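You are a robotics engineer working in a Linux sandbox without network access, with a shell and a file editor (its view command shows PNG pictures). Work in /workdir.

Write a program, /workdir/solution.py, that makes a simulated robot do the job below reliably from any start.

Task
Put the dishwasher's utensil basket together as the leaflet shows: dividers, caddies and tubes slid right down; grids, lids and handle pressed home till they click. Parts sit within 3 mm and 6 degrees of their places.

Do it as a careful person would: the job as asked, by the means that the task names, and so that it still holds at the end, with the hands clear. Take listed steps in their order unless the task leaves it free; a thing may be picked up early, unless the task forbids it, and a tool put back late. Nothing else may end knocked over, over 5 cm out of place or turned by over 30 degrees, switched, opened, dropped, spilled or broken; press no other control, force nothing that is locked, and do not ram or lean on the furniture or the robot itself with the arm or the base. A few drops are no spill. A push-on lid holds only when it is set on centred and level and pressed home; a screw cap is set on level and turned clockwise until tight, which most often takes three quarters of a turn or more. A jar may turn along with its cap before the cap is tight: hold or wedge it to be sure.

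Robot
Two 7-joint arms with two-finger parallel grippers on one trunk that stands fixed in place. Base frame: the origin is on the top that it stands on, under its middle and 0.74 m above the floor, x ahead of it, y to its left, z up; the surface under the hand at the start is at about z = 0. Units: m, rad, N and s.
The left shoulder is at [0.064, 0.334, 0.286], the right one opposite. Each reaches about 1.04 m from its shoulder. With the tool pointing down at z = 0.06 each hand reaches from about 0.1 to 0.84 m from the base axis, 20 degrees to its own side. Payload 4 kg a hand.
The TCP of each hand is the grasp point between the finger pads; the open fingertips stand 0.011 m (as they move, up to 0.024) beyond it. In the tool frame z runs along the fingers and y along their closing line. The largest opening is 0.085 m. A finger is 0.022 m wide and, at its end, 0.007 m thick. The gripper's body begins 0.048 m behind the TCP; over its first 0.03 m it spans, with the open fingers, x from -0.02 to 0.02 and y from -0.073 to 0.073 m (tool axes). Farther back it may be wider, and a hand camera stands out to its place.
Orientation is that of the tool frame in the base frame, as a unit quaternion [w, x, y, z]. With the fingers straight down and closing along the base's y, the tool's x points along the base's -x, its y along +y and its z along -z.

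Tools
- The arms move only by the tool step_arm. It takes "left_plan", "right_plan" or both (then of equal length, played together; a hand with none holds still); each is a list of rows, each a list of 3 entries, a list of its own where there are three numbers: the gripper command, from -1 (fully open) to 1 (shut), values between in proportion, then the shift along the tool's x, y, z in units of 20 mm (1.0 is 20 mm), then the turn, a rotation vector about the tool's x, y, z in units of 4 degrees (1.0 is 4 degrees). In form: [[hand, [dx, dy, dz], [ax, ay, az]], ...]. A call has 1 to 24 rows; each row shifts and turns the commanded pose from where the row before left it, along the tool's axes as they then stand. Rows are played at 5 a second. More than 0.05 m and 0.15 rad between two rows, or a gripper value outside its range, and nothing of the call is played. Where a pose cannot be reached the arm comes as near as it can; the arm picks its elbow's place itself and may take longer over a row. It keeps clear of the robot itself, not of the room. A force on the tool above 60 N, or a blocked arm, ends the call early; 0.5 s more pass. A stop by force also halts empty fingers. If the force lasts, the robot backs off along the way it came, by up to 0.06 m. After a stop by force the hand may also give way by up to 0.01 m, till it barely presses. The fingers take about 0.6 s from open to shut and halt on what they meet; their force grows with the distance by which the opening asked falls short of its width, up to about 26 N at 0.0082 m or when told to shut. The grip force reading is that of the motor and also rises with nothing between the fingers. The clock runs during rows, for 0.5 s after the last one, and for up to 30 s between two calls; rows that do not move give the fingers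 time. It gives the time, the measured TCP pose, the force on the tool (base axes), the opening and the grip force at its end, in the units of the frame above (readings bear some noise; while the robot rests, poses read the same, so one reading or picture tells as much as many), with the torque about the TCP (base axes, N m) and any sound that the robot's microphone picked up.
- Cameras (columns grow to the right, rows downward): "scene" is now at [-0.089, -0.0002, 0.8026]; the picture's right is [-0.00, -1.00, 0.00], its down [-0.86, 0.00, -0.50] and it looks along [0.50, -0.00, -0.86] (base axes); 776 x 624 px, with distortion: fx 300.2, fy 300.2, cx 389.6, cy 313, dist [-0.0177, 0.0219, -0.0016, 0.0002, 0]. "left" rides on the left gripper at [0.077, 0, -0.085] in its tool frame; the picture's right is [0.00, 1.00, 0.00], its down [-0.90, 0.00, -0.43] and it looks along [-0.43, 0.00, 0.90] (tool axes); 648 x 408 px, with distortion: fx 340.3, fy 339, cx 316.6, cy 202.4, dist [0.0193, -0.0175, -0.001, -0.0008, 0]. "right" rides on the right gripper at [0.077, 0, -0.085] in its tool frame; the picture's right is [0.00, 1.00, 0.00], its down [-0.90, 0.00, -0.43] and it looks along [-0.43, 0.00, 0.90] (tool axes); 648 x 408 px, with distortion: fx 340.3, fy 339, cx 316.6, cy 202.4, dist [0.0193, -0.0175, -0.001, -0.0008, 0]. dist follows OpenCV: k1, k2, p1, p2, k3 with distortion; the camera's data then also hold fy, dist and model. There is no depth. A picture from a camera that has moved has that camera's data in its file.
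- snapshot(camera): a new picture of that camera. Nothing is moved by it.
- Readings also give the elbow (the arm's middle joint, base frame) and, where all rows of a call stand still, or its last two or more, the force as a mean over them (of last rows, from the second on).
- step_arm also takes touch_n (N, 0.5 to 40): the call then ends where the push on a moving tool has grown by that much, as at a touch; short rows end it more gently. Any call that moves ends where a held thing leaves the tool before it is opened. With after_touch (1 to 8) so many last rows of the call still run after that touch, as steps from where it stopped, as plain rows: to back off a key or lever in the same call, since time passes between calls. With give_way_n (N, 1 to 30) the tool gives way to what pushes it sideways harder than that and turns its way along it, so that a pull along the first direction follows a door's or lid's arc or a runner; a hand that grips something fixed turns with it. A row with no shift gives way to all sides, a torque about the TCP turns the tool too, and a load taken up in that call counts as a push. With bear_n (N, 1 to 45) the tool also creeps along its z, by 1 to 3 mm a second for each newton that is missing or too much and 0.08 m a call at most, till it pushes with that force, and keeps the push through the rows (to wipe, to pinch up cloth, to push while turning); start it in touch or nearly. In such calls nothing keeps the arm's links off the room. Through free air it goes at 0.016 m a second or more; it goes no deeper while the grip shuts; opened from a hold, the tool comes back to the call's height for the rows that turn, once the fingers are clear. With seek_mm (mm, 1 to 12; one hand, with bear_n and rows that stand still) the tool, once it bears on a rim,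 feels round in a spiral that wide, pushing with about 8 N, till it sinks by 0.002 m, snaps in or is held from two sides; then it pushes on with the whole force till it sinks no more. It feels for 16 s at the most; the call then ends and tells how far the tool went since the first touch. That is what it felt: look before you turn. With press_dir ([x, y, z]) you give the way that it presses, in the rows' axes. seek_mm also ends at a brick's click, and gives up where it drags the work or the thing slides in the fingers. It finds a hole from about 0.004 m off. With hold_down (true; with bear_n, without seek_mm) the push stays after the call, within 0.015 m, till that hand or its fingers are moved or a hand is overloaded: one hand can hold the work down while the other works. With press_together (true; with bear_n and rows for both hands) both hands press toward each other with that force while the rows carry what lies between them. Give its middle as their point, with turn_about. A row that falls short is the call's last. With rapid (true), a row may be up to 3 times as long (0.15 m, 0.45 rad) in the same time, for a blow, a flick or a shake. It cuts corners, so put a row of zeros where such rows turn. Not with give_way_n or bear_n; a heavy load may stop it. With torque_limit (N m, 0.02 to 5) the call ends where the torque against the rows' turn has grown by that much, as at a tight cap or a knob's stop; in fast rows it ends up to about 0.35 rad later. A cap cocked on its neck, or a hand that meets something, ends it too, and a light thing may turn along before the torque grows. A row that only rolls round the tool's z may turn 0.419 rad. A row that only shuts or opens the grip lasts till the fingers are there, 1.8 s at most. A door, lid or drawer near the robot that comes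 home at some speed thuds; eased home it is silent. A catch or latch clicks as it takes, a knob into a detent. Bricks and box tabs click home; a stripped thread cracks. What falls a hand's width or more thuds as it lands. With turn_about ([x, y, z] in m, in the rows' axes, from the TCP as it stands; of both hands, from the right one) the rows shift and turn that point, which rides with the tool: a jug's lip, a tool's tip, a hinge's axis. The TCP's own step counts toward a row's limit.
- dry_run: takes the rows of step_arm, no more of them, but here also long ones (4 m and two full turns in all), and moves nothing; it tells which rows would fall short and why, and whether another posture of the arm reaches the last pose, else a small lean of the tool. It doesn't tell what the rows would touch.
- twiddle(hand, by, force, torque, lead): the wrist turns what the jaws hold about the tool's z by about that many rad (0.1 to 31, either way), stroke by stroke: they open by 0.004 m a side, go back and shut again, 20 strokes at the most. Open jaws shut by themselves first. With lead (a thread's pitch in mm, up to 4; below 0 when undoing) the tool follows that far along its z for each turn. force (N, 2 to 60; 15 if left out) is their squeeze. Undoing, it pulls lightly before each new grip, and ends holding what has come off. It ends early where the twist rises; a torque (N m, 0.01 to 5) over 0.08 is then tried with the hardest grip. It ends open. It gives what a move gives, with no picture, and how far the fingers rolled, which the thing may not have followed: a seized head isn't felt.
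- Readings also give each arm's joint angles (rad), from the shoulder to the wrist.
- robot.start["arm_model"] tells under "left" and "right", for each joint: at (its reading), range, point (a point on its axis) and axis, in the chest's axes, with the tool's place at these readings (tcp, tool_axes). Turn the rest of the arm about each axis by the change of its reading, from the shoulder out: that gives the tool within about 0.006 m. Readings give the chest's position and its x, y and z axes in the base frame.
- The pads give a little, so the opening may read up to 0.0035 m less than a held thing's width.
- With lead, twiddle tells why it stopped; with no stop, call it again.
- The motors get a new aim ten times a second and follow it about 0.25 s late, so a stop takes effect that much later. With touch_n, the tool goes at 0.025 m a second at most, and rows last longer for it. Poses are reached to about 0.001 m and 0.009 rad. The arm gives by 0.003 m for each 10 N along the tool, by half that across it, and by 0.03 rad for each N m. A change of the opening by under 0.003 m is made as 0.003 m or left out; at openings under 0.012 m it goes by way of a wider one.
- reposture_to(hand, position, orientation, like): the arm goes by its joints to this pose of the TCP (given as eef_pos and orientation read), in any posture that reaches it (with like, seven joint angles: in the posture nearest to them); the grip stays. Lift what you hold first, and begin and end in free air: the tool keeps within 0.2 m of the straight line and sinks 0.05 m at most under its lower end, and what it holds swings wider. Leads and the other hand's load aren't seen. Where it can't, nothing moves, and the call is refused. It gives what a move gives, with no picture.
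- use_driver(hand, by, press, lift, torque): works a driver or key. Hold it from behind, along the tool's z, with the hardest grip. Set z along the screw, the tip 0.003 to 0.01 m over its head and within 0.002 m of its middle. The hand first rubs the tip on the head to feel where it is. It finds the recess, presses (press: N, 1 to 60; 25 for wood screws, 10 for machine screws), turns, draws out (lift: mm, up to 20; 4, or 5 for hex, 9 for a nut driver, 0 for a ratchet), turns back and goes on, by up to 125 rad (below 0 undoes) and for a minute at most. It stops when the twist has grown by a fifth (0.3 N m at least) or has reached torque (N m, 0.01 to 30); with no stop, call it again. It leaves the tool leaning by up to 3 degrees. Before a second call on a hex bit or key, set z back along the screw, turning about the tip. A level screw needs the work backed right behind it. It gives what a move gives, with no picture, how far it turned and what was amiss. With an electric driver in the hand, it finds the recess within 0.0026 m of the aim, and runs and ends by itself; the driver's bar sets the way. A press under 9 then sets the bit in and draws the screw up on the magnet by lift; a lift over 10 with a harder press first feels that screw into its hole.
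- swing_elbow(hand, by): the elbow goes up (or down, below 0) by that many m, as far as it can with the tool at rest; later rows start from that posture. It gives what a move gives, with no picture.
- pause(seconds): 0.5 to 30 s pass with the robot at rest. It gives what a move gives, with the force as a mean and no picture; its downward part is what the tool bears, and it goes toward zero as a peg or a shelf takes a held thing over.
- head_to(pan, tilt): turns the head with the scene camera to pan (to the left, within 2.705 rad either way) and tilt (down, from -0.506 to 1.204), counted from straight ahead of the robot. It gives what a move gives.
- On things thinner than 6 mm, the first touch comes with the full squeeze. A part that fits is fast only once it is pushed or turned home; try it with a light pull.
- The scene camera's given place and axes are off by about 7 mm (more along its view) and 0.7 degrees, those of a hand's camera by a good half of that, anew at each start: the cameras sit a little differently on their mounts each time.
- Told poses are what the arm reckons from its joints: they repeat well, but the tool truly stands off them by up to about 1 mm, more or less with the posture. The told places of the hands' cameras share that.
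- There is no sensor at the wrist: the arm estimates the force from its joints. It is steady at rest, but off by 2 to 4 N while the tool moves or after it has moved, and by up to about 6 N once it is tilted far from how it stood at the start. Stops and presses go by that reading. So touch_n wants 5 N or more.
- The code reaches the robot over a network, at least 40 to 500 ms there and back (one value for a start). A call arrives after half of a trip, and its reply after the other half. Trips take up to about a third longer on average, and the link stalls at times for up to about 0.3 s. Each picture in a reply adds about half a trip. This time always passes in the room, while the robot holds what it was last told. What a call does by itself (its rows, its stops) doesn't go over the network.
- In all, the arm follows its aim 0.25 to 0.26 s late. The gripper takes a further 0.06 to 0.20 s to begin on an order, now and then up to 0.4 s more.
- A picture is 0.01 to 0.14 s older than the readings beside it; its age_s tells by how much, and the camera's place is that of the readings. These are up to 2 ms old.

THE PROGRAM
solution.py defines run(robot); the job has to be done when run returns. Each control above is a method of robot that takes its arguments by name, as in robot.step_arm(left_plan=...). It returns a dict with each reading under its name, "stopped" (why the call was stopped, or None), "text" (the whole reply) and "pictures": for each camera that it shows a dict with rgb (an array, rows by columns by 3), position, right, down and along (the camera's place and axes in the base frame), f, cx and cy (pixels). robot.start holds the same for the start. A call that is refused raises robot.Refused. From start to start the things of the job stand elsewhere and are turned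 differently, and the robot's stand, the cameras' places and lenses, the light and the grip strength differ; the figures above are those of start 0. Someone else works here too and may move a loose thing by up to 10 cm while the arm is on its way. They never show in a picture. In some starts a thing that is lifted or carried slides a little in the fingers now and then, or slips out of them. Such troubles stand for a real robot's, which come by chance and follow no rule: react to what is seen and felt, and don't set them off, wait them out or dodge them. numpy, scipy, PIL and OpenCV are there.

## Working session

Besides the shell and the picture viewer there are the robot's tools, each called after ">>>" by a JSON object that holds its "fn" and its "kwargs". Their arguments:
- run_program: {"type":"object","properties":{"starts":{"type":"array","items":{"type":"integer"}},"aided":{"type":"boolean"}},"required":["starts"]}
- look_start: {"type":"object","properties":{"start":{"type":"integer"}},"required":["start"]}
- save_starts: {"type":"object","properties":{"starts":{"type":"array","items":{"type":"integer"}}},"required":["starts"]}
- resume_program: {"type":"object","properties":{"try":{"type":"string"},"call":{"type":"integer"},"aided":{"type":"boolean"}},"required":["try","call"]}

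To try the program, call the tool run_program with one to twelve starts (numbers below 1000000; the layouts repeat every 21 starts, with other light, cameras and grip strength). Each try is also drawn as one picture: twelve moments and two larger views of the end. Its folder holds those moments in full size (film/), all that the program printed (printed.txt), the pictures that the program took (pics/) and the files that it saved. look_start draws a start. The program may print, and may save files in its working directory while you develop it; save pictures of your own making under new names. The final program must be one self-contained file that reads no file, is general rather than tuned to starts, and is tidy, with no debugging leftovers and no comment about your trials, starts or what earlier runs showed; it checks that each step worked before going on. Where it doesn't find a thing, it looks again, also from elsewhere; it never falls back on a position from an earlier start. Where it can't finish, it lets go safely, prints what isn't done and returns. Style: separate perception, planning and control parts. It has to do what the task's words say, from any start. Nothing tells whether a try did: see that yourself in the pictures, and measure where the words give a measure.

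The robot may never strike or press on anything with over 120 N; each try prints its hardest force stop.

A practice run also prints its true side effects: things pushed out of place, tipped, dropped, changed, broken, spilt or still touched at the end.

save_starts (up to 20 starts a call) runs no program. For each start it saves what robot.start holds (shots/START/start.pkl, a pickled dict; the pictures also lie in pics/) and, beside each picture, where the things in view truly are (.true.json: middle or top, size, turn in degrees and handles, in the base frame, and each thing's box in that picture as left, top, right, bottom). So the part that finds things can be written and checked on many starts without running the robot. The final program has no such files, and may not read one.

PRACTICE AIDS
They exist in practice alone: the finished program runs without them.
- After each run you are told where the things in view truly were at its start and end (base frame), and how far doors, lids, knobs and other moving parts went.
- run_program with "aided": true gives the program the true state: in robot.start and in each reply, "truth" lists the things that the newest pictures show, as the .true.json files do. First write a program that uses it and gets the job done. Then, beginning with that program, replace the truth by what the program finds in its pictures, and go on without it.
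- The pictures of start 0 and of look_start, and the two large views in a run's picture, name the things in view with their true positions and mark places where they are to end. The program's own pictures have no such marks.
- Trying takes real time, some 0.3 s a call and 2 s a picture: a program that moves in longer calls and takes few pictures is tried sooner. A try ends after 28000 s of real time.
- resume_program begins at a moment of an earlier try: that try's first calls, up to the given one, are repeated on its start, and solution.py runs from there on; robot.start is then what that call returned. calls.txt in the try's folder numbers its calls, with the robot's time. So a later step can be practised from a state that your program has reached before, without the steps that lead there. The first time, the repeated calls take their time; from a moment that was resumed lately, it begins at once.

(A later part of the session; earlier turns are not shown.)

```bash
cd /workdir; cat dev/src/j_scout.py dev/src/f_world.py
```

```text
from i_arm import *  #DEV


# ======================================================================
# Control: finding out where things are
# ======================================================================

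WORK_AREA = np.array([[0.0, -0.62], [0.6, 0.8]])
SURVEY = {"left": ((0.62, -90), (0.40, -90), (0.18, -90), (0.36, 90)),
          "right": ((-0.46, 90), (-0.24, 90), (-0.02, 90), (-0.15, -90))}
PARTS = (CADDY, TUBE, SPOON_GRID, FORK_GRID, LID, DIVIDER, HANDLE)


class Scout:
    def __init__(self, world, space, pilot):
        self.world, self.space, self.pilot = world, space, pilot
        self.azimuth = 0.0

    def sweep(self, x):
        """Pictures of the whole table, by hand."""
        views = {}
        for arm in self.space.arms:
            self.pilot.make_way_for(arm)
            arm.set_fingers(WIDEST)
            poses = [shift(x, y, 0.32) @ turn(z=yaw * DEG) @ DOWN for y, yaw in SURVEY[arm.name]]
            views[arm] = [self.pilot.picture_from(arm, pose) for pose in poses
                          if self.space.reachable(arm, pose, self.space.obstacles(arm))]
        return views

    def first_look(self):
        for x in (0.34, 0.42, 0.28):
            views = self.sweep(x)
            found = find(sum(views.values(), []), BASKET, [], WORK_AREA, 1, spread=STANDING, view_spread=UNCALIBRATED)
            if found:
                break
        else:
            raise Trouble("the basket is nowhere to be seen")
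        self.world.basket, self.world.things = found[0], found
        close = [view for arm in self.space.arms[::-1] for view in self.calibrate_camera(arm, views[arm])]
        turn_basket_right(close, self.world.basket)
        note("basket", MATCH)  #LOG
        self.take_stock(sum(views.values(), close), WORK_AREA)
        if any(map(self.world.missing, (*PARTS, TRAY, LEAFLET))):
            with suppress(Trouble):
                self.take_stock(sum(self.sweep(0.42).values(), []), WORK_AREA)
        self.space.unknown = []

    def calibrate_camera(self, arm, earlier):
        """Finds the error of the camera's mount from views of the basket, and gives those views."""
        self.pilot.make_way_for(arm)
        basket = self.world.basket
        front = heading(basket.pose) + np.pi / 2 * np.sign(np.sin(heading(basket.pose)))
        for farther in (0, 0.03, 0.06):
            poses = [self.space.viewpoint(arm, basket.middle, front + turned * DEG, elevation * DEG, distance + farther)
                     for turned, elevation, distance in ((0, 48, 0.33), (90, 58, 0.3), (180, 82, 0.27), (270, 58, 0.3))]
            views = self.pictures_from(arm, [pose for pose in poses if pose is not None])
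            mount = calibrate(views, basket) if len(views) > 2 else None
            note("mount", arm.name, len(views), mount is not None and tw(np.eye(4), mount))  #LOG
            if mount is not None:
                arm.mount = mount
                for view in earlier:
                    view.pose = view.told @ mount
                return views
        raise Trouble(f"the {arm.name} camera doesn't make out the basket")

    def views_of(self, point, distance=0.33):
        """Pictures of a place from four sides, which are not the same as last time."""
        self.azimuth += 35 * DEG
        sides = [(self.azimuth + turned * DEG, elevation * DEG) for elevation in (62, 78)
                 for turned in (0, 180, 90, 270, 45, 225, 135, 315)]
        plans = {}
        for arm in [arm for arm in self.space.arms if not arm.load]:
            obstacles = self.space.obstacles(arm, parked=True)
            poses = (look_pose(arm, point, *side, distance) for side in sides)
            plans[arm] = list(islice((pose for pose in poses if self.space.reachable(arm, pose, obstacles)), 4))
        arm = max(plans, key=lambda arm: len(plans[arm]) - abs(np.linalg.norm(point - arm.kinematics.shoulder) - 0.5))
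        if not plans[arm]:
            raise Trouble("no camera gets near enough to the place")
        self.pilot.make_way_for(arm)
        arm.set_fingers(WIDEST)
        return self.pictures_from(arm, plans[arm])

    def pictures_from(self, arm, poses):
        by_wrist_roll = sorted(poses, key=lambda pose: arm.kinematics.solve(pose)[6])
        return [self.pilot.picture_from(arm, pose) for pose in by_wrist_roll]

    def take_stock(self, views, area):
        """Adds the things that stand in the area and are not known yet."""
        things = self.world.things
        if self.world.missing(LEAFLET):
            things += find(views, LEAFLET, things, area + ((0.3, 0), (0.2, 0)), 1, LEAFLET_LEAN, range(-40, 41, 5))
        for shape in (*PARTS[:4], TRAY, *PARTS[4:]):
            trays = self.world.loose(TRAY) if HANDLING.get(shape, COVER).plate else []
            for where in [*(area_around(tray.middle, 0.16) for tray in trays), area]:
                if self.world.missing(shape):
                    things += find(views, shape, things, where, self.world.missing(shape))
        note_world(self.world)  #LOG

    def recheck(self, views):
        """Follows the known things that these views show; forgets those that are gone or have to be found anew."""
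        world = self.world
        held = [arm.load for arm in self.space.arms]
        if world.basket not in held and agreement(views, world.basket, world.things)[1] > 300:
            self.follow_basket(views)
        for body in [body for shape in (*PARTS, TRAY) for body in world.loose(shape) if body not in held]:
            seeing = best_views(views, body, world.things, 3)
            if seeing and share_in_sight(seeing, body, world.things) > 0.6:
                seen, merit = follow(seeing, body, world.things, STILL if is_upright(body) else LYING)
                note("  recheck", body.shape.name, round(merit, 2), tw(body.pose, seen.pose))  #LOG
                if merit > (LIKELY if is_upright(body) else SURE):
                    body.pose = seen.pose
                elif body.shape is not TRAY:
                    world.things.remove(body)

    def follow_basket(self, views):
        world, basket = self.world, self.world.basket
        world.put(basket, levelled(basket.pose))
        others = [body for body in world.things if body not in world.assembly]
        body, merit = follow(views, basket, others, STANDING)
        if merit < SURE:
            poses = [basket.pose @ turn(z=yaw * DEG) for yaw in range(-45, 46, 5)]
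            farther, farther_merit = locate(views, basket.shape, poses, 0.11, others, spread=STANDING)
            if farther_merit > merit + CLEARLY:
                body, merit = farther, farther_merit
        note("  follow basket", round(merit, 2), tw(basket.pose, body.pose), off_truth(body))  #LOG
        if merit > LIKELY:
            world.put(basket, body.pose)

    def add_missing(self, views, area):
        """Looks for the parts that are not accounted for, however they may lie."""
        world = self.world
        if world.missing(DIVIDER):
            world.things += find_by_holes(views, world.things, area, world.missing(DIVIDER))
        for seat in world.next_seats():
            if world.missing(seat.shape):
                world.things += find_seated(views, seat.shape, world.host(seat).pose @ seat.pose, world.things)
        for shape in PARTS:
            if world.missing(shape):
                self.add_tumbled(views, shape, area)
        note_world(self.world)  #LOG

    def add_tumbled(self, views, shape, area):
        """Adds the fallen parts of this shape that the views show; a faint one gets a closer look first."""
        world = self.world
        for body, merit in find_tumbled(views, shape, world.things, area, world.missing(shape) + 3):
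            if merit < LIKELY + 0.1:
                with suppress(Trouble):
                    closer, spot = self.views_of(body.middle, 0.24), area_around(body.middle, 0.07)
                    results = find_tumbled(closer, shape, world.things, spot, 2)
                    body, merit = next((result for result in results if result[1] > LIKELY), (None, 0.0))
            if merit > LIKELY:
                world.things.append(body)
            if not world.missing(shape):
                break

    def look_around(self, place):
        """Brings what is known about a place up to date."""
        place = np.clip(place[:2], *WORK_AREA)
        views = self.views_of(np.array([*place, 0.03]))
        self.recheck(views)
        self.add_missing(views, np.clip(area_around(place, 0.2), *(WORK_AREA + ((-0.05,), (0.05,)))))

    def search_table(self, x):
        views = sum(self.sweep(x).values(), [])
        self.recheck(views)
        self.add_missing(views, WORK_AREA)
        self.take_stock(views, WORK_AREA)
from e_kinematics import *  #DEV


# ======================================================================
# Planning: what the leaflet asks for
# ======================================================================

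HALF_TURN = turn(z=np.pi)


@dataclass(frozen=True)
class Handling:
    """How one kind of part is held and put in; lengths in its own frame."""
    width: float            # between the pads
    depth: float            # height of the fingertips
    mouth: float            # height above its seat at which it enters
    key: tuple              # the point that has to meet the mouth
    plate: bool = False     # goes into slots; held by its faces
    railed: bool = False    # goes into a channel; only one way round
    clicks: bool = False

    @property
    def turns(self):
        return [np.eye(4)] if self.railed else [np.eye(4), HALF_TURN]


COVER = Handling(6 * MM, 12 * MM, 8 * MM, (0, 0, 0), clicks=True)
HANDLING = {
    DIVIDER: Handling(3 * MM, 64 * MM, 96 * MM, (0, 41.5 * MM, 0), plate=True),
    HANDLE: Handling(10 * MM, 126 * MM, 96 * MM, (0, 41.5 * MM, 0), plate=True, clicks=True),
    CADDY: Handling(56 * MM, 45 * MM, 56 * MM, (-30.7 * MM, 0, 6 * MM), railed=True),
    TUBE: Handling(24 * MM, 60 * MM, 56 * MM, (-17.7 * MM, 0, 6 * MM), railed=True),
    SPOON_GRID: COVER, FORK_GRID: COVER, LID: COVER,
}
INNER_PARTS = (DIVIDER, SPOON_GRID, FORK_GRID)      # these go in before anything hangs on the basket
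POURED_PARTS = (DIVIDER, SPOON_GRID)                # these may fall deeper into it than the fingers reach


@dataclass(eq=False)
class Seat:
    """A part's place in the basket or, if `on` is given, on the part in that seat."""
    shape: Shape
    pose: np.ndarray
    on: object = None
    part: Body = None
    clicked: bool = False


def leaflet_seats():
    """All seats, in the order of the leaflet's steps."""
    def pair(shape, x, y, z, mirrored=False, yaw=0.0):
        return [Seat(shape, shift(side * x * MM, y * MM, z * MM) @ turn(z=yaw + np.pi * (mirrored and side < 0)))
                for side in (1, -1)]

    caddies = pair(CADDY, 134.7, 0, 0, mirrored=True)
    return [*pair(DIVIDER, 52, 0, 4), *pair(SPOON_GRID, 26, 0, 92), *pair(FORK_GRID, 78, 0, 92), *caddies,
            *(Seat(LID, shift(z=62 * MM), caddy) for caddy in caddies),
            *pair(TUBE, 52, -65.3, 0, yaw=-np.pi / 2), Seat(HANDLE, shift(z=4 * MM))]


class World:
    """What is known to stand on the table."""

    def __init__(self):
        self.seats = leaflet_seats()
        self.basket, self.things = None, []

    @property
    def assembly(self):
        return [self.basket, *(seat.part for seat in self.seats if seat.part in self.things)]

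    def next_seats(self):
        """The empty seats of the first step that isn't done."""
        empty = [seat for seat in self.seats if not seat.part]
        return [seat for seat in empty if seat.shape is empty[0].shape]

    def loose(self, shape):
        return [body for body in self.things if body.shape is shape and body not in self.assembly]

    def missing(self, shape):
        wanted = {LEAFLET: 1, TRAY: 2}.get(shape) or sum(seat.shape is shape and not seat.part for seat in self.seats)
        return max(0, wanted - len(self.loose(shape)))

    def is_astray(self, part):
        """Whether a loose part lies in the basket or on it."""
        over = BASKET.bounds + [0 * UP, 50 * MM * UP]
        return box_distance(apply(inverse(self.basket.pose), part.middle[None]), over[None])[0] < 0

    def host(self, seat):
        return seat.on.part if seat.on else self.basket

    def offset(self, seat, part):
        """How far the part's middle stands from its place in the seat, as a twist in the seat's frame."""
        middle = frame(part.shape.middle)
        relative = inverse(self.host(seat).pose @ seat.pose) @ part.pose
        return min((twist_between(middle, relative @ way @ middle) for way in HANDLING[part.shape].turns),
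                   key=lambda twist: np.linalg.norm(twist[3:]))

    def is_home(self, seat, part):
        offset = self.offset(seat, part)
        return np.linalg.norm(offset[:2]) < 3 * MM and np.linalg.norm(offset[3:]) < 6 * DEG and offset[2] < 2.5 * MM

    def lodges_in(self, seat, part):
        """Whether the part seems to have entered the seat, however far."""
        offset = self.offset(seat, part)
        askew = np.arccos(np.clip(part.pose[2, 2], -1, 1)) if part.shape is TUBE else np.linalg.norm(offset[3:])
        entered = offset[2] < max(HANDLING[part.shape].mouth - 15 * MM, 12 * MM)
        return np.linalg.norm(offset[:2]) < 5 * MM and askew < 8 * DEG and entered

    def fill(self, seat, part):
        """Notes the part as seated; one that has no play becomes a piece of its host."""
        seat.part, host = part, self.host(seat)
        if not HANDLING[seat.shape].railed:
            host.shape = host.shape.joined(seat.shape, seat.pose)
            self.things.remove(part)

    def vacate(self, seat):
        """Notes the part in one of the basket's seats as loose again, and gives it."""
        pieces, self.basket.shape = self.basket.shape.pieces, BASKET
        for shape, pose in pieces:
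            if pose is not seat.pose:
                self.basket.shape = self.basket.shape.joined(shape, pose)
        part, seat.part = seat.part, None
        part.pose = self.basket.pose @ seat.pose
        self.things.append(part)
        return part

    def put(self, body, pose):
        """Gives a body a new pose; what hangs on the basket goes along with that."""
        motion = pose @ inverse(body.pose)
        for each in self.assembly if body is self.basket else [body]:
            each.pose = motion @ each.pose


# ======================================================================
# Planning: grips
# ======================================================================

WIDEST = 85 * MM


@dataclass(eq=False)
class Grip:
    """A way to hold a thing, in the thing's frame."""
    pose: np.ndarray        # of the tool
    width: float            # between the pads
    retreat: np.ndarray     # the shift that takes the open fingers well clear of the thing
    cost: float
    seating: bool = False   # whether the part can be put into its seat like this
    changes: int = 0        # how often it has been tried to change this grip for another

    @property
    def opening(self):
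        return min(self.width + 20 * MM, WIDEST)

    def backed(self, share=1.0):
        return frame(share * self.retreat) @ self.pose

    def slid_to(self, pose):
        """The grip after the thing has moved in the fingers."""
        distance, angle = gap_between(self.pose, pose)
        if self.seating and distance < 20 * MM and angle < 25 * DEG:
            return replace(self, pose=pose)
        return replace(self, pose=pose, retreat=(pose @ inverse(self.pose))[:3, :3] @ self.retreat, seating=False)


def seating_grips(shape):
    """Grips from above, upright first and then leaning about the closing line."""
    handling, grips = HANDLING[shape], []
    retreat = UP * (shape.bounds[1, 2] - handling.depth + 30 * MM)
    for lean, way in product(np.radians([0, 12, -12, 22, -22, 31, -31, 39, -39]), handling.turns):
        depth = handling.depth + (11 * MM * abs(np.sin(lean)) if handling is COVER else 0)
        pose = way @ shift(z=depth) @ turn(z=-np.pi / 2 * handling.plate) @ turn(y=lean) @ DOWN
        grips.append(Grip(pose @ shift(z=-fingertip(handling.width)), handling.width, retreat,
                          abs(lean) / (12 * DEG), seating=True))
    if shape is DIVIDER:        # held less deep, it leaves the hand's body above the handle that stands next to it
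        grips += [replace(grip, pose=shift(z=8 * MM) @ grip.pose, cost=grip.cost + 0.8) for grip in grips[:6]]
    return grips


def pinch_sites(shape):
    """Middle, closing line and width wherever two opposite faces fit between the pads."""
    for point, normal in zip(*box_faces(shape.hull, 20 * MM)):
        enter, leave = ray_spans(point, -normal[None], shape.hull)
        widths = leave[(enter < leave) & (leave > 2 * MM) & (leave < WIDEST - 1.5 * MM) & (normal.sum() > 0)]
        for width in np.unique(widths.astype(float).round(5)):
            if box_distance(point - normal[None] * (width + 0.2 * MM), shape.hull)[0] > 0:
                yield point - normal * width / 2, normal, width


def pinches(body, leans=(0, 20, -20, 40, -40)):
    """Grips on the body as it lies, leaning by these degrees from the steepest; the best first."""
    shape, down, grips = body.shape, -body.pose[2, :3], []
    for middle, closing, width in pinch_sites(shape):
        steepest = down - closing * (down @ closing)
        if np.linalg.norm(steepest) < 0.35:
            continue
        lever = np.linalg.norm(np.cross(middle - shape.middle, closing))
        tight = width > WIDEST - 5 * MM
        on_brim = HANDLING.get(shape) is COVER and width > 45 * MM      # too thin for the fingers' very tips
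        for lean, side, beyond in product(np.radians([0] if tight else leans), (1, -1), (12 * MM, 1.5 * MM)):
            ahead = rotation(closing * lean) @ unit(steepest)
            axes = np.column_stack([np.cross(side * closing, ahead), side * closing, ahead])
            pose = frame(middle, axes) @ shift(z=beyond - fingertip(width))
            if separation(pose, hand_boxes(width + 2 * MM), np.eye(4), shape.hull) > 0:
                depth = beyond + ((middle - corners_of(shape.bounds)) @ ahead).max()
                cost = (lever / (25 * MM) + np.arccos(np.clip(ahead @ down, -1, 1)) / (20 * DEG)
                        + (beyond < 5 * MM) * (1.5 + 3 * on_brim) + 1.5 * tight)
                grips.append(Grip(pose, width, -ahead * min(depth + 30 * MM, 70 * MM), cost))
    return sorted(grips, key=lambda grip: grip.cost)
```

```bash
cd /workdir; cat dev/src/h_ways.py
```

```text
from g_routes import *  #DEV


# ======================================================================
# Planning: how a part gets to its seat
# ======================================================================

MEETING_PLACE = np.array([0.36, 0.0, 0.27])
POURING_LEAN, POURING_ANGLE = 50, 145      # degrees, of the hand on the basket and of the basket


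@dataclass
class Pick:
    arm: object
    part: Body
    grip: Grip
    cost: float


@dataclass
class Placing:
    """Where a held part goes next: into a seat, into the other hand or, with neither, onto the table."""
    goal: np.ndarray        # in the frame of the seat's host, or else in the base frame
    cost: float
    seat: Seat = None
    taking: Grip = None


def cheapest(options):
    return min((option for option in options if option and option.cost < np.inf),
               key=lambda option: option.cost, default=None)


def approach(pose, grip):
    """Poses of the tool on its way off a thing at this pose, with the grip opened."""
    away = unit(pose[:3, :3] @ grip.retreat)
    poses = [frame(away * distance) @ pose @ grip.pose for distance in (0 if grip.seating else 3.5 * MM, 0.03, 0.07)]
    return [*poses, shift(z=0.06) @ poses[-1]]


class Planner:
    def __init__(self, world, space):
        self.world, self.space = world, space
        self.failed = []        # poses of the tool at which something went wrong

    def failures_at(self, tool, reach=8 * MM, turned=8 * DEG):
        gaps = [gap_between(tool, pose) for pose in self.failed]
        return sum(distance < reach and angle < turned for distance, angle in gaps)

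    def forget_failures_near(self, point):
        self.failed = [pose for pose in self.failed if np.linalg.norm(pose[:3, 3] - point) > 60 * MM]

    def picks(self, part, grips):
        """The ways to take hold of the part with these grips."""
        itself = [Solid(part.pose, part.shape.hull, 0.3 * MM)]
        around = [TABLE, *self.space.thing_solids([part])]
        obstacles = {arm: self.space.obstacles(arm, [part], parked=True) for arm in self.space.arms}
        for grip in grips:
            poses = approach(part.pose, grip)
            if not (clear([Solid(poses[0], finger_boxes(grip.width))], around)
                    and clear((Solid(pose, hand_boxes(grip.opening)) for pose in poses), itself)):
                continue
            ways = []
            for arm in self.space.arms:
                across = 1.5 * (part.middle[1] * arm.kinematics.shoulder[1] < -0.03)
                effort = self.space.effort(arm, poses, obstacles[arm], grip.opening)
                ways += [Pick(arm, part, grip, grip.cost + across + effort)] if effort < np.inf else []
            yield from sorted(ways, key=lambda way: way.cost)

    def direct_pick(self, part, seats):
        """The best way to take the part straight to one of the seats, or None."""
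        ways = []
        for pick in self.picks(part, seating_grips(part.shape)):
            if not ways or pick.cost < cheapest(ways).cost:
                seating = self.seating(pick.arm, part, pick.grip, seats)
                setbacks = 3 * self.failures_at(part.pose @ pick.grip.pose)
                ways += [replace(pick, cost=pick.cost + seating.cost + setbacks)] if seating else []
        return cheapest(ways)

    def best_pick(self, parts, seats):
        """A pick that leads to a seat, at once or by a second grip; failing that, one that moves a part."""
        direct, fallback = cheapest(self.direct_pick(part, seats) for part in parts), None
        if direct:
            return direct
        for part in sorted(parts, key=is_upright):
            if self.failures_at(frame(part.middle), 50 * MM, np.pi) > 1:
                continue
            grips = [grip for grip in pinches(part) if not self.failures_at(part.pose @ grip.pose, 20 * MM)]
            fallback = fallback or next(self.picks(part, grips), None)
            useful = (grip for grip in grips if self.stands_up(part, grip) or any(self.takings(part, grip)))
            for pick in islice(self.picks(part, useful), 30):
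                if self.onward(pick.arm, part, pick.grip, seats):
                    return pick
        return fallback

    def onward(self, arm, part, grip, seats):
        """What brings a part that is held like this nearer to a seat, or None."""
        seating = self.seating(arm, part, grip, seats)
        if seating or grip.changes > 2:
            return seating
        return self.stopover(arm, part, grip, seats) or self.handover(arm, part, grip, seats)

    def seating(self, arm, part, grip, seats):
        if not grip.seating:
            return None
        obstacles, ways = self.space.obstacles(arm, [part], parked=True), []
        loose = self.space.thing_solids([part, *self.world.assembly])
        for seat, way in product(seats, HANDLING[part.shape].turns):
            goal = seat.pose @ way
            pose = self.world.host(seat).pose @ goal
            if not clear([Solid(pose, part.shape.bounds + [0 * UP, UP])], loose, -4 * MM):
                continue
            effort = self.space.effort(arm, approach(pose, grip), obstacles, grip.width + 10 * MM)
            camera_outward = part.shape is LID and (goal @ grip.pose)[0, 0] > 0
            failures = self.failures_at(pose @ grip.pose)
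            ways += [Placing(goal, effort + 2 * camera_outward + 3 * failures, seat)] if failures < 2 else []
        return cheapest(ways)

    @staticmethod
    def stands_up(part, grip):
        """Whether the part can be stood on the table from this grip."""
        return not HANDLING[part.shape].plate and Solid(grip.pose, hand_boxes(grip.opening)).low[2] > 1 * MM

    def effort_to_leave(self, arm, grip, goal, obstacles):
        """How awkward it is to leave a held thing at this pose."""
        if self.failures_at(goal @ grip.pose, 20 * MM):
            return np.inf
        return self.space.effort(arm, approach(goal, grip), obstacles, grip.opening)

    def stopover(self, arm, part, grip, seats):
        """Where to stand the part so that it can be taken straight to a seat from there, or None."""
        if not self.stands_up(part, grip):
            return None
        obstacles, start = self.space.obstacles(arm, [part], parked=True), part.pose
        for spot in self.space.open_spots([part]):
            ways = []
            for yaw in range(0, 360, 45):
                part.pose = goal = frame(spot) @ turn(z=yaw * DEG)
                effort = self.effort_to_leave(arm, grip, goal, obstacles)
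                if effort < np.inf and clear([Solid(goal, part.shape.bounds)], self.space.thing_solids([part]), 8 * MM):
                    pick = self.direct_pick(part, seats)
                    ways += [Placing(goal, effort + pick.cost)] if pick else []
            part.pose = start
            if ways:
                return cheapest(ways)
        return None

    @staticmethod
    def takings(part, grip):
        """The seating grips that a second hand can take while the first one has this grip."""
        first = [Solid(grip.backed(share), hand_boxes(opening))
                 for share, opening in ((0, grip.width), (0, grip.opening), (0.5, grip.opening))]
        for taking in seating_grips(part.shape)[:10]:
            *near, far = (Solid(taking.backed(share), hand_boxes(taking.opening)) for share in (0, 0.5, 1, 2))
            if clear(near, first, 8 * MM) and clear([far], first[:1], 26 * MM):
                yield taking

    def handover(self, arm, part, grip, seats):
        """Where in the air the other hand can take the part over and go on to a seat, or None."""
        taker = self.space.other(arm)
        takings = (taking for taking in self.takings(part, grip) if self.seating(taker, part, taking, seats))
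        obstacles = {each: self.space.obstacles(each, [part], parked=True) for each in (arm, taker)}
        across = unit(taker.kinematics.shoulder - arm.kinematics.shoulder)
        ways = []
        for taking, axes in product(islice(takings, 2), Rotation.random(1500, 0).as_matrix()):
            giving_way, taking_way = axes @ grip.pose[:3, 2], axes @ taking.pose[:3, 2]
            if max(giving_way[2], taking_way[2]) > 0.15 or unit(giving_way - taking_way) @ across < 0.75:
                continue
            goal = frame(MEETING_PLACE, axes) @ frame(-part.shape.middle)
            paths = {arm: [goal @ grip.backed(share) for share in (0, 2)],
                     taker: [goal @ taking.backed(share) for share in (0, 1, 2)]}
            effort = sum(self.space.effort(each, paths[each], obstacles[each], WIDEST) for each in paths)
            if effort < np.inf and not self.failures_at(paths[arm][0], 60 * MM, 25 * DEG):
                giving, coming = (arm_solids(each, each.kinematics.solve(paths[each][0]), WIDEST) for each in paths)
                if clear(giving[:2], coming, 40 * MM) and clear(coming[:2], giving, 40 * MM):
                    ways.append(Placing(goal, taking.cost + effort + giving_way[2] + taking_way[2], taking=taking))
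        return cheapest(ways)

    def laying(self, arm, part, grip):
        """Where to lay the held part down in the open, as flat as the hand allows; or None."""
        obstacles, rests = self.space.obstacles(arm, [part], parked=True), []
        for roll in np.radians((0, 25, -25, 50, -50)):
            rest = resting(part.shape, frame(axes=(turn(x=roll) @ DOWN @ inverse(grip.pose))[:3, :3]))
            rests.append(shift(z=max(0.0, -Solid(rest @ grip.pose, hand_boxes(grip.width)).low[2])) @ rest)
        rests.sort(key=lambda rest: apply(rest, part.shape.middle)[2])
        upright = [resting(part.shape)] if grip.seating and self.stands_up(part, grip) else []
        for rest, spot in product([*upright, *rests], self.space.open_spots([part])):
            goals = [frame(spot) @ turn(z=yaw * DEG) @ rest for yaw in range(0, 360, 30)]
            way = cheapest(Placing(goal, self.effort_to_leave(arm, grip, goal, obstacles)) for goal in goals
                           if clear([Solid(goal, part.shape.bounds)], self.space.thing_solids([part])))
            if way:
                return way.goal
        return None

    def dragging(self, part):
        """A pick with shut fingers that drags a part into the open, and the shift to make; or None."""
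        others = [Solid(solid.pose, solid.boxes) for solid in (*self.space.thing_solids([part]), MAST)]
        moves = []

        def is_free(move):
            return clear([Solid(frame(move + 3 * MM * UP) @ part.pose, part.shape.hull)], others)

        for direction in (rotation((0, 0, angle))[:, 0] for angle in np.radians(range(0, 360, 15))):
            moves += takewhile(is_free, (direction * length for length in np.arange(10, 160, 10) * MM))
        if not moves:
            return None
        lengths = np.linalg.norm(moves, axis=1).clip(0, 0.1)
        move = moves[np.argmax(self.space.openness(part.middle * (1, 1, 0) + moves, others) + 0.4 * lengths)]
        grips = []
        for lean, yaw in product((0, 20, -20, 40, -40), range(0, 360, 45)):
            tool = frame(part.middle) @ turn(z=yaw * DEG) @ turn(y=lean * DEG) @ DOWN @ shift(z=-fingertip(0))
            while separation(tool, finger_boxes(20 * MM), part.pose, part.shape.bounds[None]) < 1 * MM:
                tool = shift(z=2 * MM) @ tool
            grips.append(Grip(inverse(part.pose) @ tool, 0.0, part.pose[2, :3] * 50 * MM, abs(lean) / 20))
        for pick in self.picks(part, [grip for grip in grips if not self.failures_at(part.pose @ grip.pose)]):
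            if self.can_shift(pick, frame(move) @ part.pose, [part]):
                return pick, move
        return None

    def can_shift(self, pick, goal, without):
        obstacles = self.space.obstacles(pick.arm, without, parked=True)
        return self.effort_to_leave(pick.arm, pick.grip, goal, obstacles) < 2

    def basket_spots(self, near, in_the_way):
        """Poses of the basket, the nearest first, clear of these solids and with room for what will hang on it."""
        world = self.world
        early = {*INNER_PARTS, *(seat.shape for seat in world.next_seats())}
        others = self.space.thing_solids([*world.assembly, *(part for shape in early for part in world.loose(shape))])
        taken = [(inverse(world.basket.pose) @ body.pose, body.shape.bounds) for body in world.assembly]
        needed = []
        for seat in world.seats:
            if HANDLING[seat.shape].railed and not seat.part:
                grip = seating_grips(seat.shape)[0]
                needed += [(seat.pose, seat.shape.bounds), (seat.pose @ grip.pose, hand_boxes(grip.opening))]
        moves = [(x, y, yaw * DEG) for x, y in lattice_of(5 * MM, 0.12, 0.09) for yaw in (0, 8, -8, 16, -16)]
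        moves.sort(key=lambda move: np.hypot(*move[:2]) + 0.12 * abs(move[2]))
        for extra, (x, y, yaw) in [(1.5 * MM, moves[0]), *product((7 * MM, 2 * MM), moves)]:
            pose = shift(x, y) @ near @ turn(z=yaw) if x or y or yaw else near
            if all(clear((Solid(pose @ place, boxes) for place, boxes in room), obstacles, extra)
                   for room, obstacles in ((taken, in_the_way), (needed, others))):
                yield pose

    def basket_slide(self, in_the_way):
        """A pick with which to slide the basket to where it has room, and that pose; None if it may stay."""
        basket, assembly = self.world.basket, self.world.assembly
        if next(self.basket_spots(basket.pose, in_the_way), basket.pose) is basket.pose:
            return None
        goal = next(self.basket_spots(basket.pose, in_the_way + self.space.thing_solids(assembly)), None)
        grips = [grip for grip in pinches(basket, leans=[0])
                 if abs(grip.pose[1, 1]) > 0.9 and not self.failures_at(basket.pose @ grip.pose, 25 * MM, np.pi)]
        return next(((pick, goal) for pick in self.picks(basket, grips)
                     if goal is not None and self.can_shift(pick, goal, assembly)), None)

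    def basket_return(self, arm, place):
        """Where to stand the held basket: at that place, unless something lies there now."""
        pick, spots = Pick(arm, arm.load, arm.grip, 0.0), self.basket_spots(place, self.space.thing_solids())
        return next((pose for pose in islice(spots, 200) if self.can_shift(pick, pose, [])), place)

    def pouring(self):
        """A pick of the basket, a spot on the table and the tool's poses that tip it out there; or None."""
        basket = self.world.basket
        grips = [grip for grip in pinches(basket, leans=(POURING_LEAN, -POURING_LEAN))
                 if abs(grip.pose[1, 1]) > 0.9 and not self.failures_at(basket.pose @ grip.pose, 35 * MM, np.pi)]
        picks, spots = list(islice(self.picks(basket, grips), 24)), self.space.open_spots([basket])
        for height, pick in product((25 * MM, 60 * MM, 100 * MM), picks):
            obstacles, ways = self.space.obstacles(pick.arm, [basket], parked=True), []
            around = [*obstacles, base_solid(pick.arm)]
            for spot, yaw in product(spots, range(0, 360, 20)):
                poses = pouring_poses(frame(spot + UP * height) @ turn(z=yaw * DEG), np.sign(pick.grip.pose[0, 2]))
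                tools = [pose @ pick.grip.pose for pose in poses]
                if (clear((Solid(pose, basket.shape.bounds) for pose in poses[::-1]), around, 10 * MM)
                        and not self.failures_at(tools[0], 60 * MM, 30 * DEG)):
                    ways.append((self.space.effort(pick.arm, tools, obstacles, pick.grip.width), spot, tools))
            effort, spot, tools = min(ways, key=lambda way: way[0], default=(np.inf, None, None))
            if effort < np.inf:
                return pick, spot, tools
        return None


def pouring_poses(spot, end):
    """Poses that tip the basket over its end (1 or -1) towards the spot's x, and then draw it off."""
    lip, poses = np.array([end * BASKET.bounds[1, 0], 0, BASKET.bounds[1, 2]]), []
    for angle in np.radians(np.linspace(POURING_LEAN, POURING_ANGLE, 8)):
        tipped = turn(y=angle) @ turn(z=np.pi * (end < 0)) @ frame(-lip)
        height = np.interp(angle, (POURING_LEAN * DEG, np.pi / 2), (80 * MM, 0))
        poses.append(spot @ shift(z=height - Solid(tipped, BASKET.bounds).low[2]) @ tipped)
    return [*poses, poses[-1] @ shift(z=-90 * MM)]
```

```bash
cd /workdir; cat dev/src/k_fitter.py
```

```text
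from j_scout import *  #DEV


# ======================================================================
# Control: taking hold and letting go
# ======================================================================

class Handler:
    def __init__(self, world, space, pilot):
        self.world, self.space, self.pilot = world, space, pilot

    def see(self, views, body):
        """Updates the pose of a thing that is about where it was; tells whether the views show it there."""
        others = [other for other in self.world.things if other is not body]
        standing = body in self.world.assembly
        if standing:
            self.world.put(body, levelled(body.pose))
        seen, merit = follow(views, body, others, STANDING if standing else STILL if is_upright(body) else LYING)
        if body.shape in (CADDY, TUBE) and not standing and merit > 0.7 * LIKELY:
            turned, turned_merit = check_turn(views, seen, others)
            side_on = abs(body.pose[:3, 2] @ views[-1].tool[:3, 2]) < 0.7
            angle = gap_between(seen.pose, turned.pose)[1]
            if turned_merit > merit + CLEARLY * side_on and angle > 4 * DEG:
                if len(views) == 1 and angle > 45 * DEG:
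                    note("one view turns it by", round(angle / DEG), round(merit, 2), round(turned_merit, 2), off_truth(turned))  #LOG
                    return False
                seen, merit = turned, turned_merit
        STATE['host'] = merit  #LOG
        if not standing or merit < LIKELY:  #LOG
            note("see", body.shape.name, round(merit, 2), tw(body.pose, seen.pose), off_truth(seen))  #LOG
        if merit < LIKELY + 0.1 * (not standing):
            return False
        self.world.put(body, seen.pose)
        return True

    def see_from_aside(self, arm, body):
        """A picture of the body from another side than the hand's camera is on."""
        obstacles, side = self.space.obstacles(arm), heading(arm.aim)
        poses = (look_pose(arm, body.middle, side + turned * DEG, 55 * DEG, 0.3)
                 for turned in (60, -60, 120, -120, 180))
        return [self.pilot.picture_from(arm, pose)
                for pose in islice((pose for pose in poses if self.space.reachable(arm, pose, obstacles)), 1)]

    def close_in(self, arm, body, grip, earlier_views=()):
        """Brings the open hand before the body, as a last look shows it."""
        start, views = body.pose, list(earlier_views)
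        for _ in range(3):
            before = body.pose
            views.append(self.pilot.picture_from(arm, body.pose @ grip.backed()))
            if not self.see(views, body):
                views += self.see_from_aside(arm, body) if len(views) == 1 else []
                if not self.see(views, body):
                    raise Trouble(f"the {body.shape.name} isn't where it was", body.middle)
            distance, angle = gap_between(start @ grip.pose, body.pose @ grip.pose)
            if distance > 12 * MM or angle > 12 * DEG:
                raise Trouble(f"the {body.shape.name} isn't as it was")
            distance, angle = gap_between(before @ grip.pose, body.pose @ grip.pose)
            if distance < 2.5 * MM and angle < 3 * DEG:
                break
        self.pilot.travel(arm, body.pose @ grip.backed())

    @staticmethod
    def straddle(arm, goal, grip):
        """Gets the fingers over a thing that is barely narrower than they open: one goes first and nudges it."""
        tip = shift(0, grip.opening / 2, fingertip(grip.opening))
        rolled = tip @ turn(x=6 * DEG) @ inverse(tip)
        outside = goal @ shift(y=4 * MM) @ rolled
        arm.feel(outside @ shift(z=-25 * MM), outside @ shift(z=-6 * MM))
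        arm.feel(outside @ shift(z=4 * MM), stride=1 * MM)
        nudged = frame(-7 * MM * goal[:3, 1]) @ arm.aim
        arm.feel(nudged, nudged @ inverse(rolled), stride=2 * MM, touch=12.0)

    def take_hold(self, arm, body, grip, earlier_views=()):
        arm.set_fingers(grip.opening)
        self.close_in(arm, body, grip, earlier_views)
        self.pilot.ensure_room(arm, body.pose @ grip.backed(0.1), [body])
        start, goal = arm.aim, body.pose @ grip.pose
        if grip.opening - grip.width < 5 * MM:
            self.straddle(arm, goal, grip)
        else:
            arm.feel(goal)
        if gap_between(arm.pose, goal)[0] < 6 * MM:
            arm.set_fingers(grip.width - 12 * MM)
            note("gripped", arm.opening, tw(goal, arm.pose))  #LOG
            if arm.has_between_pads(grip.width):
                arm.load, arm.grip = body, grip
                return
        note("missed", arm.opening, tw(goal, arm.pose))  #LOG
        arm.set_fingers(grip.opening)
        arm.move(start, stride=12 * MM)
        raise Trouble(f"the fingers didn't close on the {body.shape.name}", body.middle)

    def pick(self, pick):
        self.pilot.make_way_for(pick.arm)
        self.take_hold(pick.arm, pick.part, pick.grip)
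        pick.arm.rise(20 * MM, stride=7 * MM)

    def draw_out(self, pick):
        """Takes a part out of its slot, going by where the basket is seen."""
        arm, basket = pick.arm, self.world.basket
        self.pilot.make_way_for(arm)
        self.take_hold(arm, basket, replace(pick.grip, pose=inverse(basket.pose) @ pick.part.pose @ pick.grip.pose))
        arm.load, arm.grip = pick.part, pick.grip
        arm.rise(HANDLING[pick.part.shape].mouth + 10 * MM, stride=7 * MM)

    def see_held(self, arm, views):
        """Updates how the load lies in the hand; tells whether the views show it."""
        body, tool = arm.load, views[0].tool
        merit = see_in_hand(views, body, arm.held, self.world.things)
        STATE['held'] = merit  #LOG
        if merit > LIKELY:
            self.update_grip(arm, tool)
        body.pose = tool @ arm.held
        return merit > LIKELY

    @staticmethod
    def update_grip(arm, tool):
        """Goes by where the load was last seen, with the tool at this pose."""
        arm.grip = arm.grip.slid_to(inverse(between_pads(arm.load, inverse(tool) @ arm.load.pose, arm.held)))

    @staticmethod
    def let_go(arm, share=1.0):
        """Opens the fingers a little and draws them off."""
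        body, grip, arm.load = arm.load, arm.grip, None
        arm.set_fingers(grip.width + 10 * MM)
        arm.move(frame(share * body.pose[:3, :3] @ grip.retreat) @ arm.aim, stride=12 * MM)

    def set_down(self, arm, goal):
        """Lowers the load to the table."""
        self.pilot.make_way_for(arm)
        self.see_held(arm, [self.pilot.picture_from(arm, shift(z=30 * MM) @ goal @ arm.grip.pose)])
        self.pilot.ensure_room(arm, shift(z=6 * MM) @ goal @ arm.grip.pose)
        arm.feel(*(shift(z=height) @ goal @ arm.grip.pose for height in (20 * MM, -8 * MM)), stride=2 * MM)
        arm.rise(1 * MM)
        self.let_go(arm)

    def set_down_below(self, arm):
        """Lowers the load onto whatever is under it."""
        arm.feel(shift(z=-arm.load.middle[2]) @ arm.aim)
        self.let_go(arm)

    def hand_over(self, arm, placing):
        taker, part = self.space.other(arm), arm.load
        self.pilot.make_way_for(arm)
        self.pilot.travel(arm, placing.goal @ arm.grip.pose)
        taker.set_fingers(placing.taking.opening)
        waiting = part.pose @ placing.taking.backed(2)
        views = [self.pilot.picture(arm), self.pilot.picture_from(taker, waiting)]
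        if HANDLING[part.shape].plate:      # both hands' cameras may see it edge-on
            views += self.see_from_aside(taker, part)
            self.pilot.travel(taker, waiting)
        self.see_held(arm, views)
        taker.feel(part.pose @ placing.taking.backed())
        try:
            self.take_hold(taker, part, placing.taking, views)
        except Trouble:
            self.update_grip(arm, arm.pose)
            raise
        self.let_go(arm, share=2)

    def drag(self, pick, move):
        """Bears on a part with the shut fingers and draws it along the table."""
        arm, part = pick.arm, pick.part
        self.pilot.make_way_for(arm)
        arm.set_fingers(0)
        self.close_in(arm, part, pick.grip)
        arm.feel(*(shift(z=height) @ part.pose @ pick.grip.pose for height in (8 * MM, -25 * MM)), stride=2 * MM)
        note("  bearing", arm.read("ft_force"), arm.pose[:3, 3])  #LOG
        arm.move(frame(move) @ arm.aim, stride=3 * MM, bear_n=8.0, press_dir=(-arm.aim[2, :3]).tolist())
        note("  bearing", arm.read("ft_force"), arm.pose[:3, 3])  #LOG
        arm.aim = arm.pose
        part.pose = frame(move) @ part.pose
        arm.rise(40 * MM)

    def slide_basket(self, pick, goal):
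        arm, basket = pick.arm, self.world.basket
        self.pilot.make_way_for(arm)
        self.take_hold(arm, basket, pick.grip)
        start = basket.pose
        arm.feel(goal @ pick.grip.pose, touch=12.0)
        self.let_go(arm)
        reached, basket.pose = basket.pose, start
        self.world.put(basket, reached)
        self.see([self.pilot.picture(arm)], basket)
        note("slid", round(STATE['host'], 2), tw(goal, basket.pose))  #LOG

    def pour(self, arm, tools):
        """Takes the held basket through these poses of the tool, and back at the height of the last one."""
        self.pilot.travel(arm, tools[0])
        for tool in tools[1:]:
            self.swing_with(arm, tool)
            arm.picture()  #LOG
        for tool in tools[-4::-2]:
            self.swing_with(arm, shift(z=max(0.0, (tools[-1] - tool)[2, 3])) @ tool)

    @staticmethod
    def swing_with(arm, goal):
        joints = arm.kinematics.solve(goal, arm.joints)
        if joints is None or arm.swing(joints, goal):
            arm.feel(goal, touch=20.0)


# ======================================================================
# Control: putting a part into its seat
# ======================================================================

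# Shifts of the aim, in the part's x and y, for one try after another.
TRIES = np.array([(0, 0), (0, 0), (1, 0), (-1, 0), (0, 1), (0, -1), (2, 0), (-2, 0)]) * MM


class Fitter:
    def __init__(self, world, space, pilot, handler):
        self.world, self.space, self.pilot, self.handler = world, space, pilot, handler

    def agree_on_basket(self, views):
        """Brings the views in line with one another by the basket, which they all show."""
        world, told = self.world, [view.pose for view in views]
        others = [body for body in world.things if body is not world.basket]
        for _ in range(2):
            seen = Body(world.basket.shape, levelled(world.basket.pose))
            merit = register(views, seen, others)
            STATE['host'] = merit  #LOG
            if merit > LIKELY + 0.1:
                return world.put(world.basket, seen.pose)
            note("basket?", round(merit, 2), tw(world.basket.pose, seen.pose))  #LOG
            for view, pose in zip(views, told):
                view.pose = pose
            self.handler.see(views, world.basket)
        raise Trouble("the basket isn't where it was", world.basket.middle)

    def see_host(self, views, seat):
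        self.agree_on_basket(views)
        if seat.on:
            seat.on.part.pose = self.world.basket.pose @ seat.on.pose
            fit_alone(views, seat.on.part, self.world.things, HANGING, REGISTERED)

    def look_at_work(self, cameras, seat):
        """Sees the held part and its seat's host in the same pictures; gives the part's pose."""
        world, arm, part, host = self.world, cameras[0], cameras[0].load, self.world.host(seat)
        views = [self.pilot.picture(each) for each in cameras]
        held, before = arm.held, host.pose  #LOG
        self.see_host(views, seat)
        views[0].tool = tool = views[0].pose @ inverse(arm.camera @ arm.mount)
        if not (self.handler.see_held(arm, views) and arm.grip.seating):
            arm.grip = replace(arm.grip, seating=False)
            arm.feel(shift(z=60 * MM) @ arm.aim, touch=15.0)
            raise Trouble(f"the {part.shape.name} isn't held as it was")
        seen = Body(host.shape, host.pose)
        fit(views, {part: Play(tool, in_hand_spread(part)), seen: Play(seen.pose, HANGING if seat.on else STANDING)},
            [body for body in world.things if body is not host], work_spreads(views))
        world.put(host, seen.pose)
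        note("work", np.round([STATE['held'], STATE['host']], 2), "held", tw(held, inverse(tool) @ part.pose), "host", tw(before, host.pose))  #LOG
        return part.pose

    def line_up(self, cameras, seat, wanted, key):
        """Brings the held part to the wanted pose, which is given in the frame of the seat's host."""
        arm, host = cameras[0], self.world.host(seat)
        for leeway in np.arange(0.6, 1.1, 0.1) * MM:
            pose = self.look_at_work(cameras, seat)
            miss = twist_between(pose @ key, host.pose @ wanted @ key)
            note("  miss", tw(wanted @ key, inverse(host.pose) @ pose @ key))  #LOG
            turned = np.abs(miss[3:]).max() > (0.6 if HANDLING[arm.load.shape].plate else 1.2) * DEG
            if not turned and np.abs(miss[:2]).max() < leeway and abs(miss[2]) < 1.2 * MM:
                break
            arm.feel(host.pose @ wanted @ inverse(pose) @ arm.aim if turned else frame(miss[:3].round(3)) @ arm.aim)

    def post_watcher(self, arm, ready, seated):
        """Brings the other hand's camera to see the held part at its seat; gives the hands that look."""
        watcher, shape = self.space.other(arm), arm.load.shape
        points = [HANDLING[shape].key + 8 * MM * corners_of(np.array([[-1] * 3, [1] * 3])), corners_of(shape.bounds)]
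        watcher.set_fingers(WIDEST)
        poses = self.space.watch_poses(watcher, apply(ready, np.concatenate(points)), seated @ arm.grip.pose)
        for pose in islice(poses, 3):
            with suppress(Trouble):
                self.pilot.travel(watcher, pose)
                note("  watcher", np.round(pose[:3, 3], 2))  #LOG
                return [arm, watcher]
        note("  watcher", False)  #LOG
        self.pilot.park(watcher)
        return [arm]

    def put_in(self, arm, seat, goal):
        """Lines the held part up with its seat and slides it down; gives the hands that look on."""
        host, handling = self.world.host(seat), HANDLING[seat.shape]
        mouth, camera_side = handling.mouth, arm.grip.pose[1, 0] > 0
        key = (HALF_TURN if handling.plate and not camera_side else np.eye(4)) @ frame(handling.key)

        def place(height, along=0.0, tilt=0.0, out=0.0):
            return shift(z=height) @ goal @ key @ shift(out, along) @ turn(x=-tilt) @ inverse(key)

        corner_first = (-1.3 * MM, 4 * DEG) if handling.plate else (0.0, 0.0)
        ready, aside = place(mouth + 5 * MM, *corner_first), 4 * MM * handling.railed
        high = place(CARRY_HEIGHT - (host.pose @ goal)[2, 3], *corner_first, out=aside)
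        entry = [place(mouth - 5 * MM)]
        if handling.plate:
            entry = [place(mouth - 1.5 * MM, *corner_first), place(mouth - 4 * MM, 0.7 * MM, 4 * DEG),
                     place(mouth - 8 * MM, 1.2 * MM, 4 * DEG), place(mouth - 9 * MM, 0.8 * MM)]
        self.pilot.make_way_for(arm)
        self.pilot.travel(arm, host.pose @ high @ arm.grip.pose)
        cameras = self.post_watcher(arm, host.pose @ ready, host.pose @ goal)
        way_down = [high, place(mouth + 5 * MM, *corner_first, out=aside)]
        for change in TRIES:
            self.look_at_work(cameras, seat)
            self.pilot.ensure_room(arm, host.pose @ goal @ arm.grip.pose)
            arm.feel(*(host.pose @ pose @ arm.grip.pose for pose in way_down))
            way_down = way_down[-1:]
            self.line_up(cameras, seat, ready, key)
            lined_up, base = arm.aim, shift(*change) @ inverse(host.pose @ ready) @ arm.aim
            stopped = arm.feel(*(host.pose @ pose @ base for pose in (ready, *entry)), stride=1 * MM)
            note("  entry", stopped and stopped[:30], tw(goal, inverse(host.pose) @ arm.pose @ arm.held))  #LOG
            if not stopped and self.slide_down(arm, host.pose @ goal @ key, key):
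                return cameras
            arm.move(shift(z=(lined_up - arm.aim)[2, 3] + 4 * MM) @ arm.aim, stride=5 * MM)
        raise Trouble(f"the {seat.shape.name} doesn't go in", host.middle)

    @staticmethod
    def slide_down(arm, key_goal, key):
        """Lowers the part till it stands on something; tells whether it has gone in."""
        def height():
            return (arm.load.pose @ key - key_goal)[2, 3]

        for _ in range(3):
            if height() < 12 * MM or not arm.feel(shift(z=8 * MM - height()) @ arm.aim, stride=4 * MM):
                arm.feel(shift(z=-10 * MM - height()) @ arm.aim, stride=1 * MM)
            note("  down", round(height() / MM, 1), arm.read("ft_force"))  #LOG
            if height() < 3.5 * MM:
                return True
            if height() > HANDLING[arm.load.shape].mouth - 15 * MM:
                return False
        return height() < 20 * MM

    def confirm(self, views, seat, part):
        """Notes the seat as filled if the part has clicked or the views show it right down."""
        world, host = self.world, self.world.host(seat)
        self.see_host(views, seat)
        home = min((host.pose @ seat.pose @ way for way in HANDLING[part.shape].turns),
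                   key=lambda pose: gap_between(pose, part.pose)[1])
        merit = see_in_seat(views, part, home, world.things)
        note("  seat", round(merit, 2), np.round(self.world.offset(seat, part) / ((MM,) * 3 + (DEG,) * 3), 1), off_truth(part))  #LOG
        if not (seat.clicked or merit > (FAINT if part.shape is DIVIDER else LIKELY) and world.is_home(seat, part)):
            raise Trouble(f"the {part.shape.name} isn't home", part.middle)
        world.fill(seat, part)

    @staticmethod
    @contextmanager
    def listening(arm, seat):
        """Takes a click that is heard meanwhile as the seat's."""
        arm.clicked = False
        try:
            yield
        finally:
            seat.clicked |= arm.clicked and HANDLING[seat.shape].clicks

    def mount(self, arm, placing):
        part, seat, clicks = arm.load, placing.seat, HANDLING[arm.load.shape].clicks
        with self.listening(arm, seat):
            cameras = self.put_in(arm, seat, placing.goal)
            if clicks:
                arm.press(32.0)
                note("  pressed", arm.clicked)  #LOG
            self.handler.let_go(arm, share=1.15)
        if clicks and not seat.clicked:
            raise Trouble(f"the {part.shape.name} didn't click", part.middle)
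        self.confirm([self.pilot.picture(each) for each in cameras], seat, part)

    def press_home(self, pick, seat):
        """Presses on the top of a part that sits loosely in its seat, with the fingers shut."""
        arm, part, shape = pick.arm, pick.part, pick.part.shape
        self.pilot.make_way_for(arm)
        arm.set_fingers(0)
        self.pilot.travel(arm, part.pose @ pick.grip.backed())
        start, top = arm.aim, (-23.5 * MM * (shape is CADDY) - 10.5 * MM * (shape is TUBE), 0, shape.bounds[1, 2])
        touching = frame(apply(part.pose, top), start[:3, :3]) @ shift(z=-fingertip(0))
        with self.listening(arm, seat):
            arm.feel(shift(z=15 * MM) @ touching, shift(z=-15 * MM) @ touching, stride=2 * MM)
            lowest = arm.press(32.0 if HANDLING[shape].clicks else 15.0)
            note("  pressed on", arm.clicked, round(((lowest - touching)[2, 3] + self.world.offset(seat, part)[2]) / MM, 1))  #LOG
            arm.move(start, stride=12 * MM)
        if (touching - lowest)[2, 3] > self.world.offset(seat, part)[2] + 6 * MM:
            raise Trouble(f"no {shape.name} is to be felt in its seat", part.middle)
```

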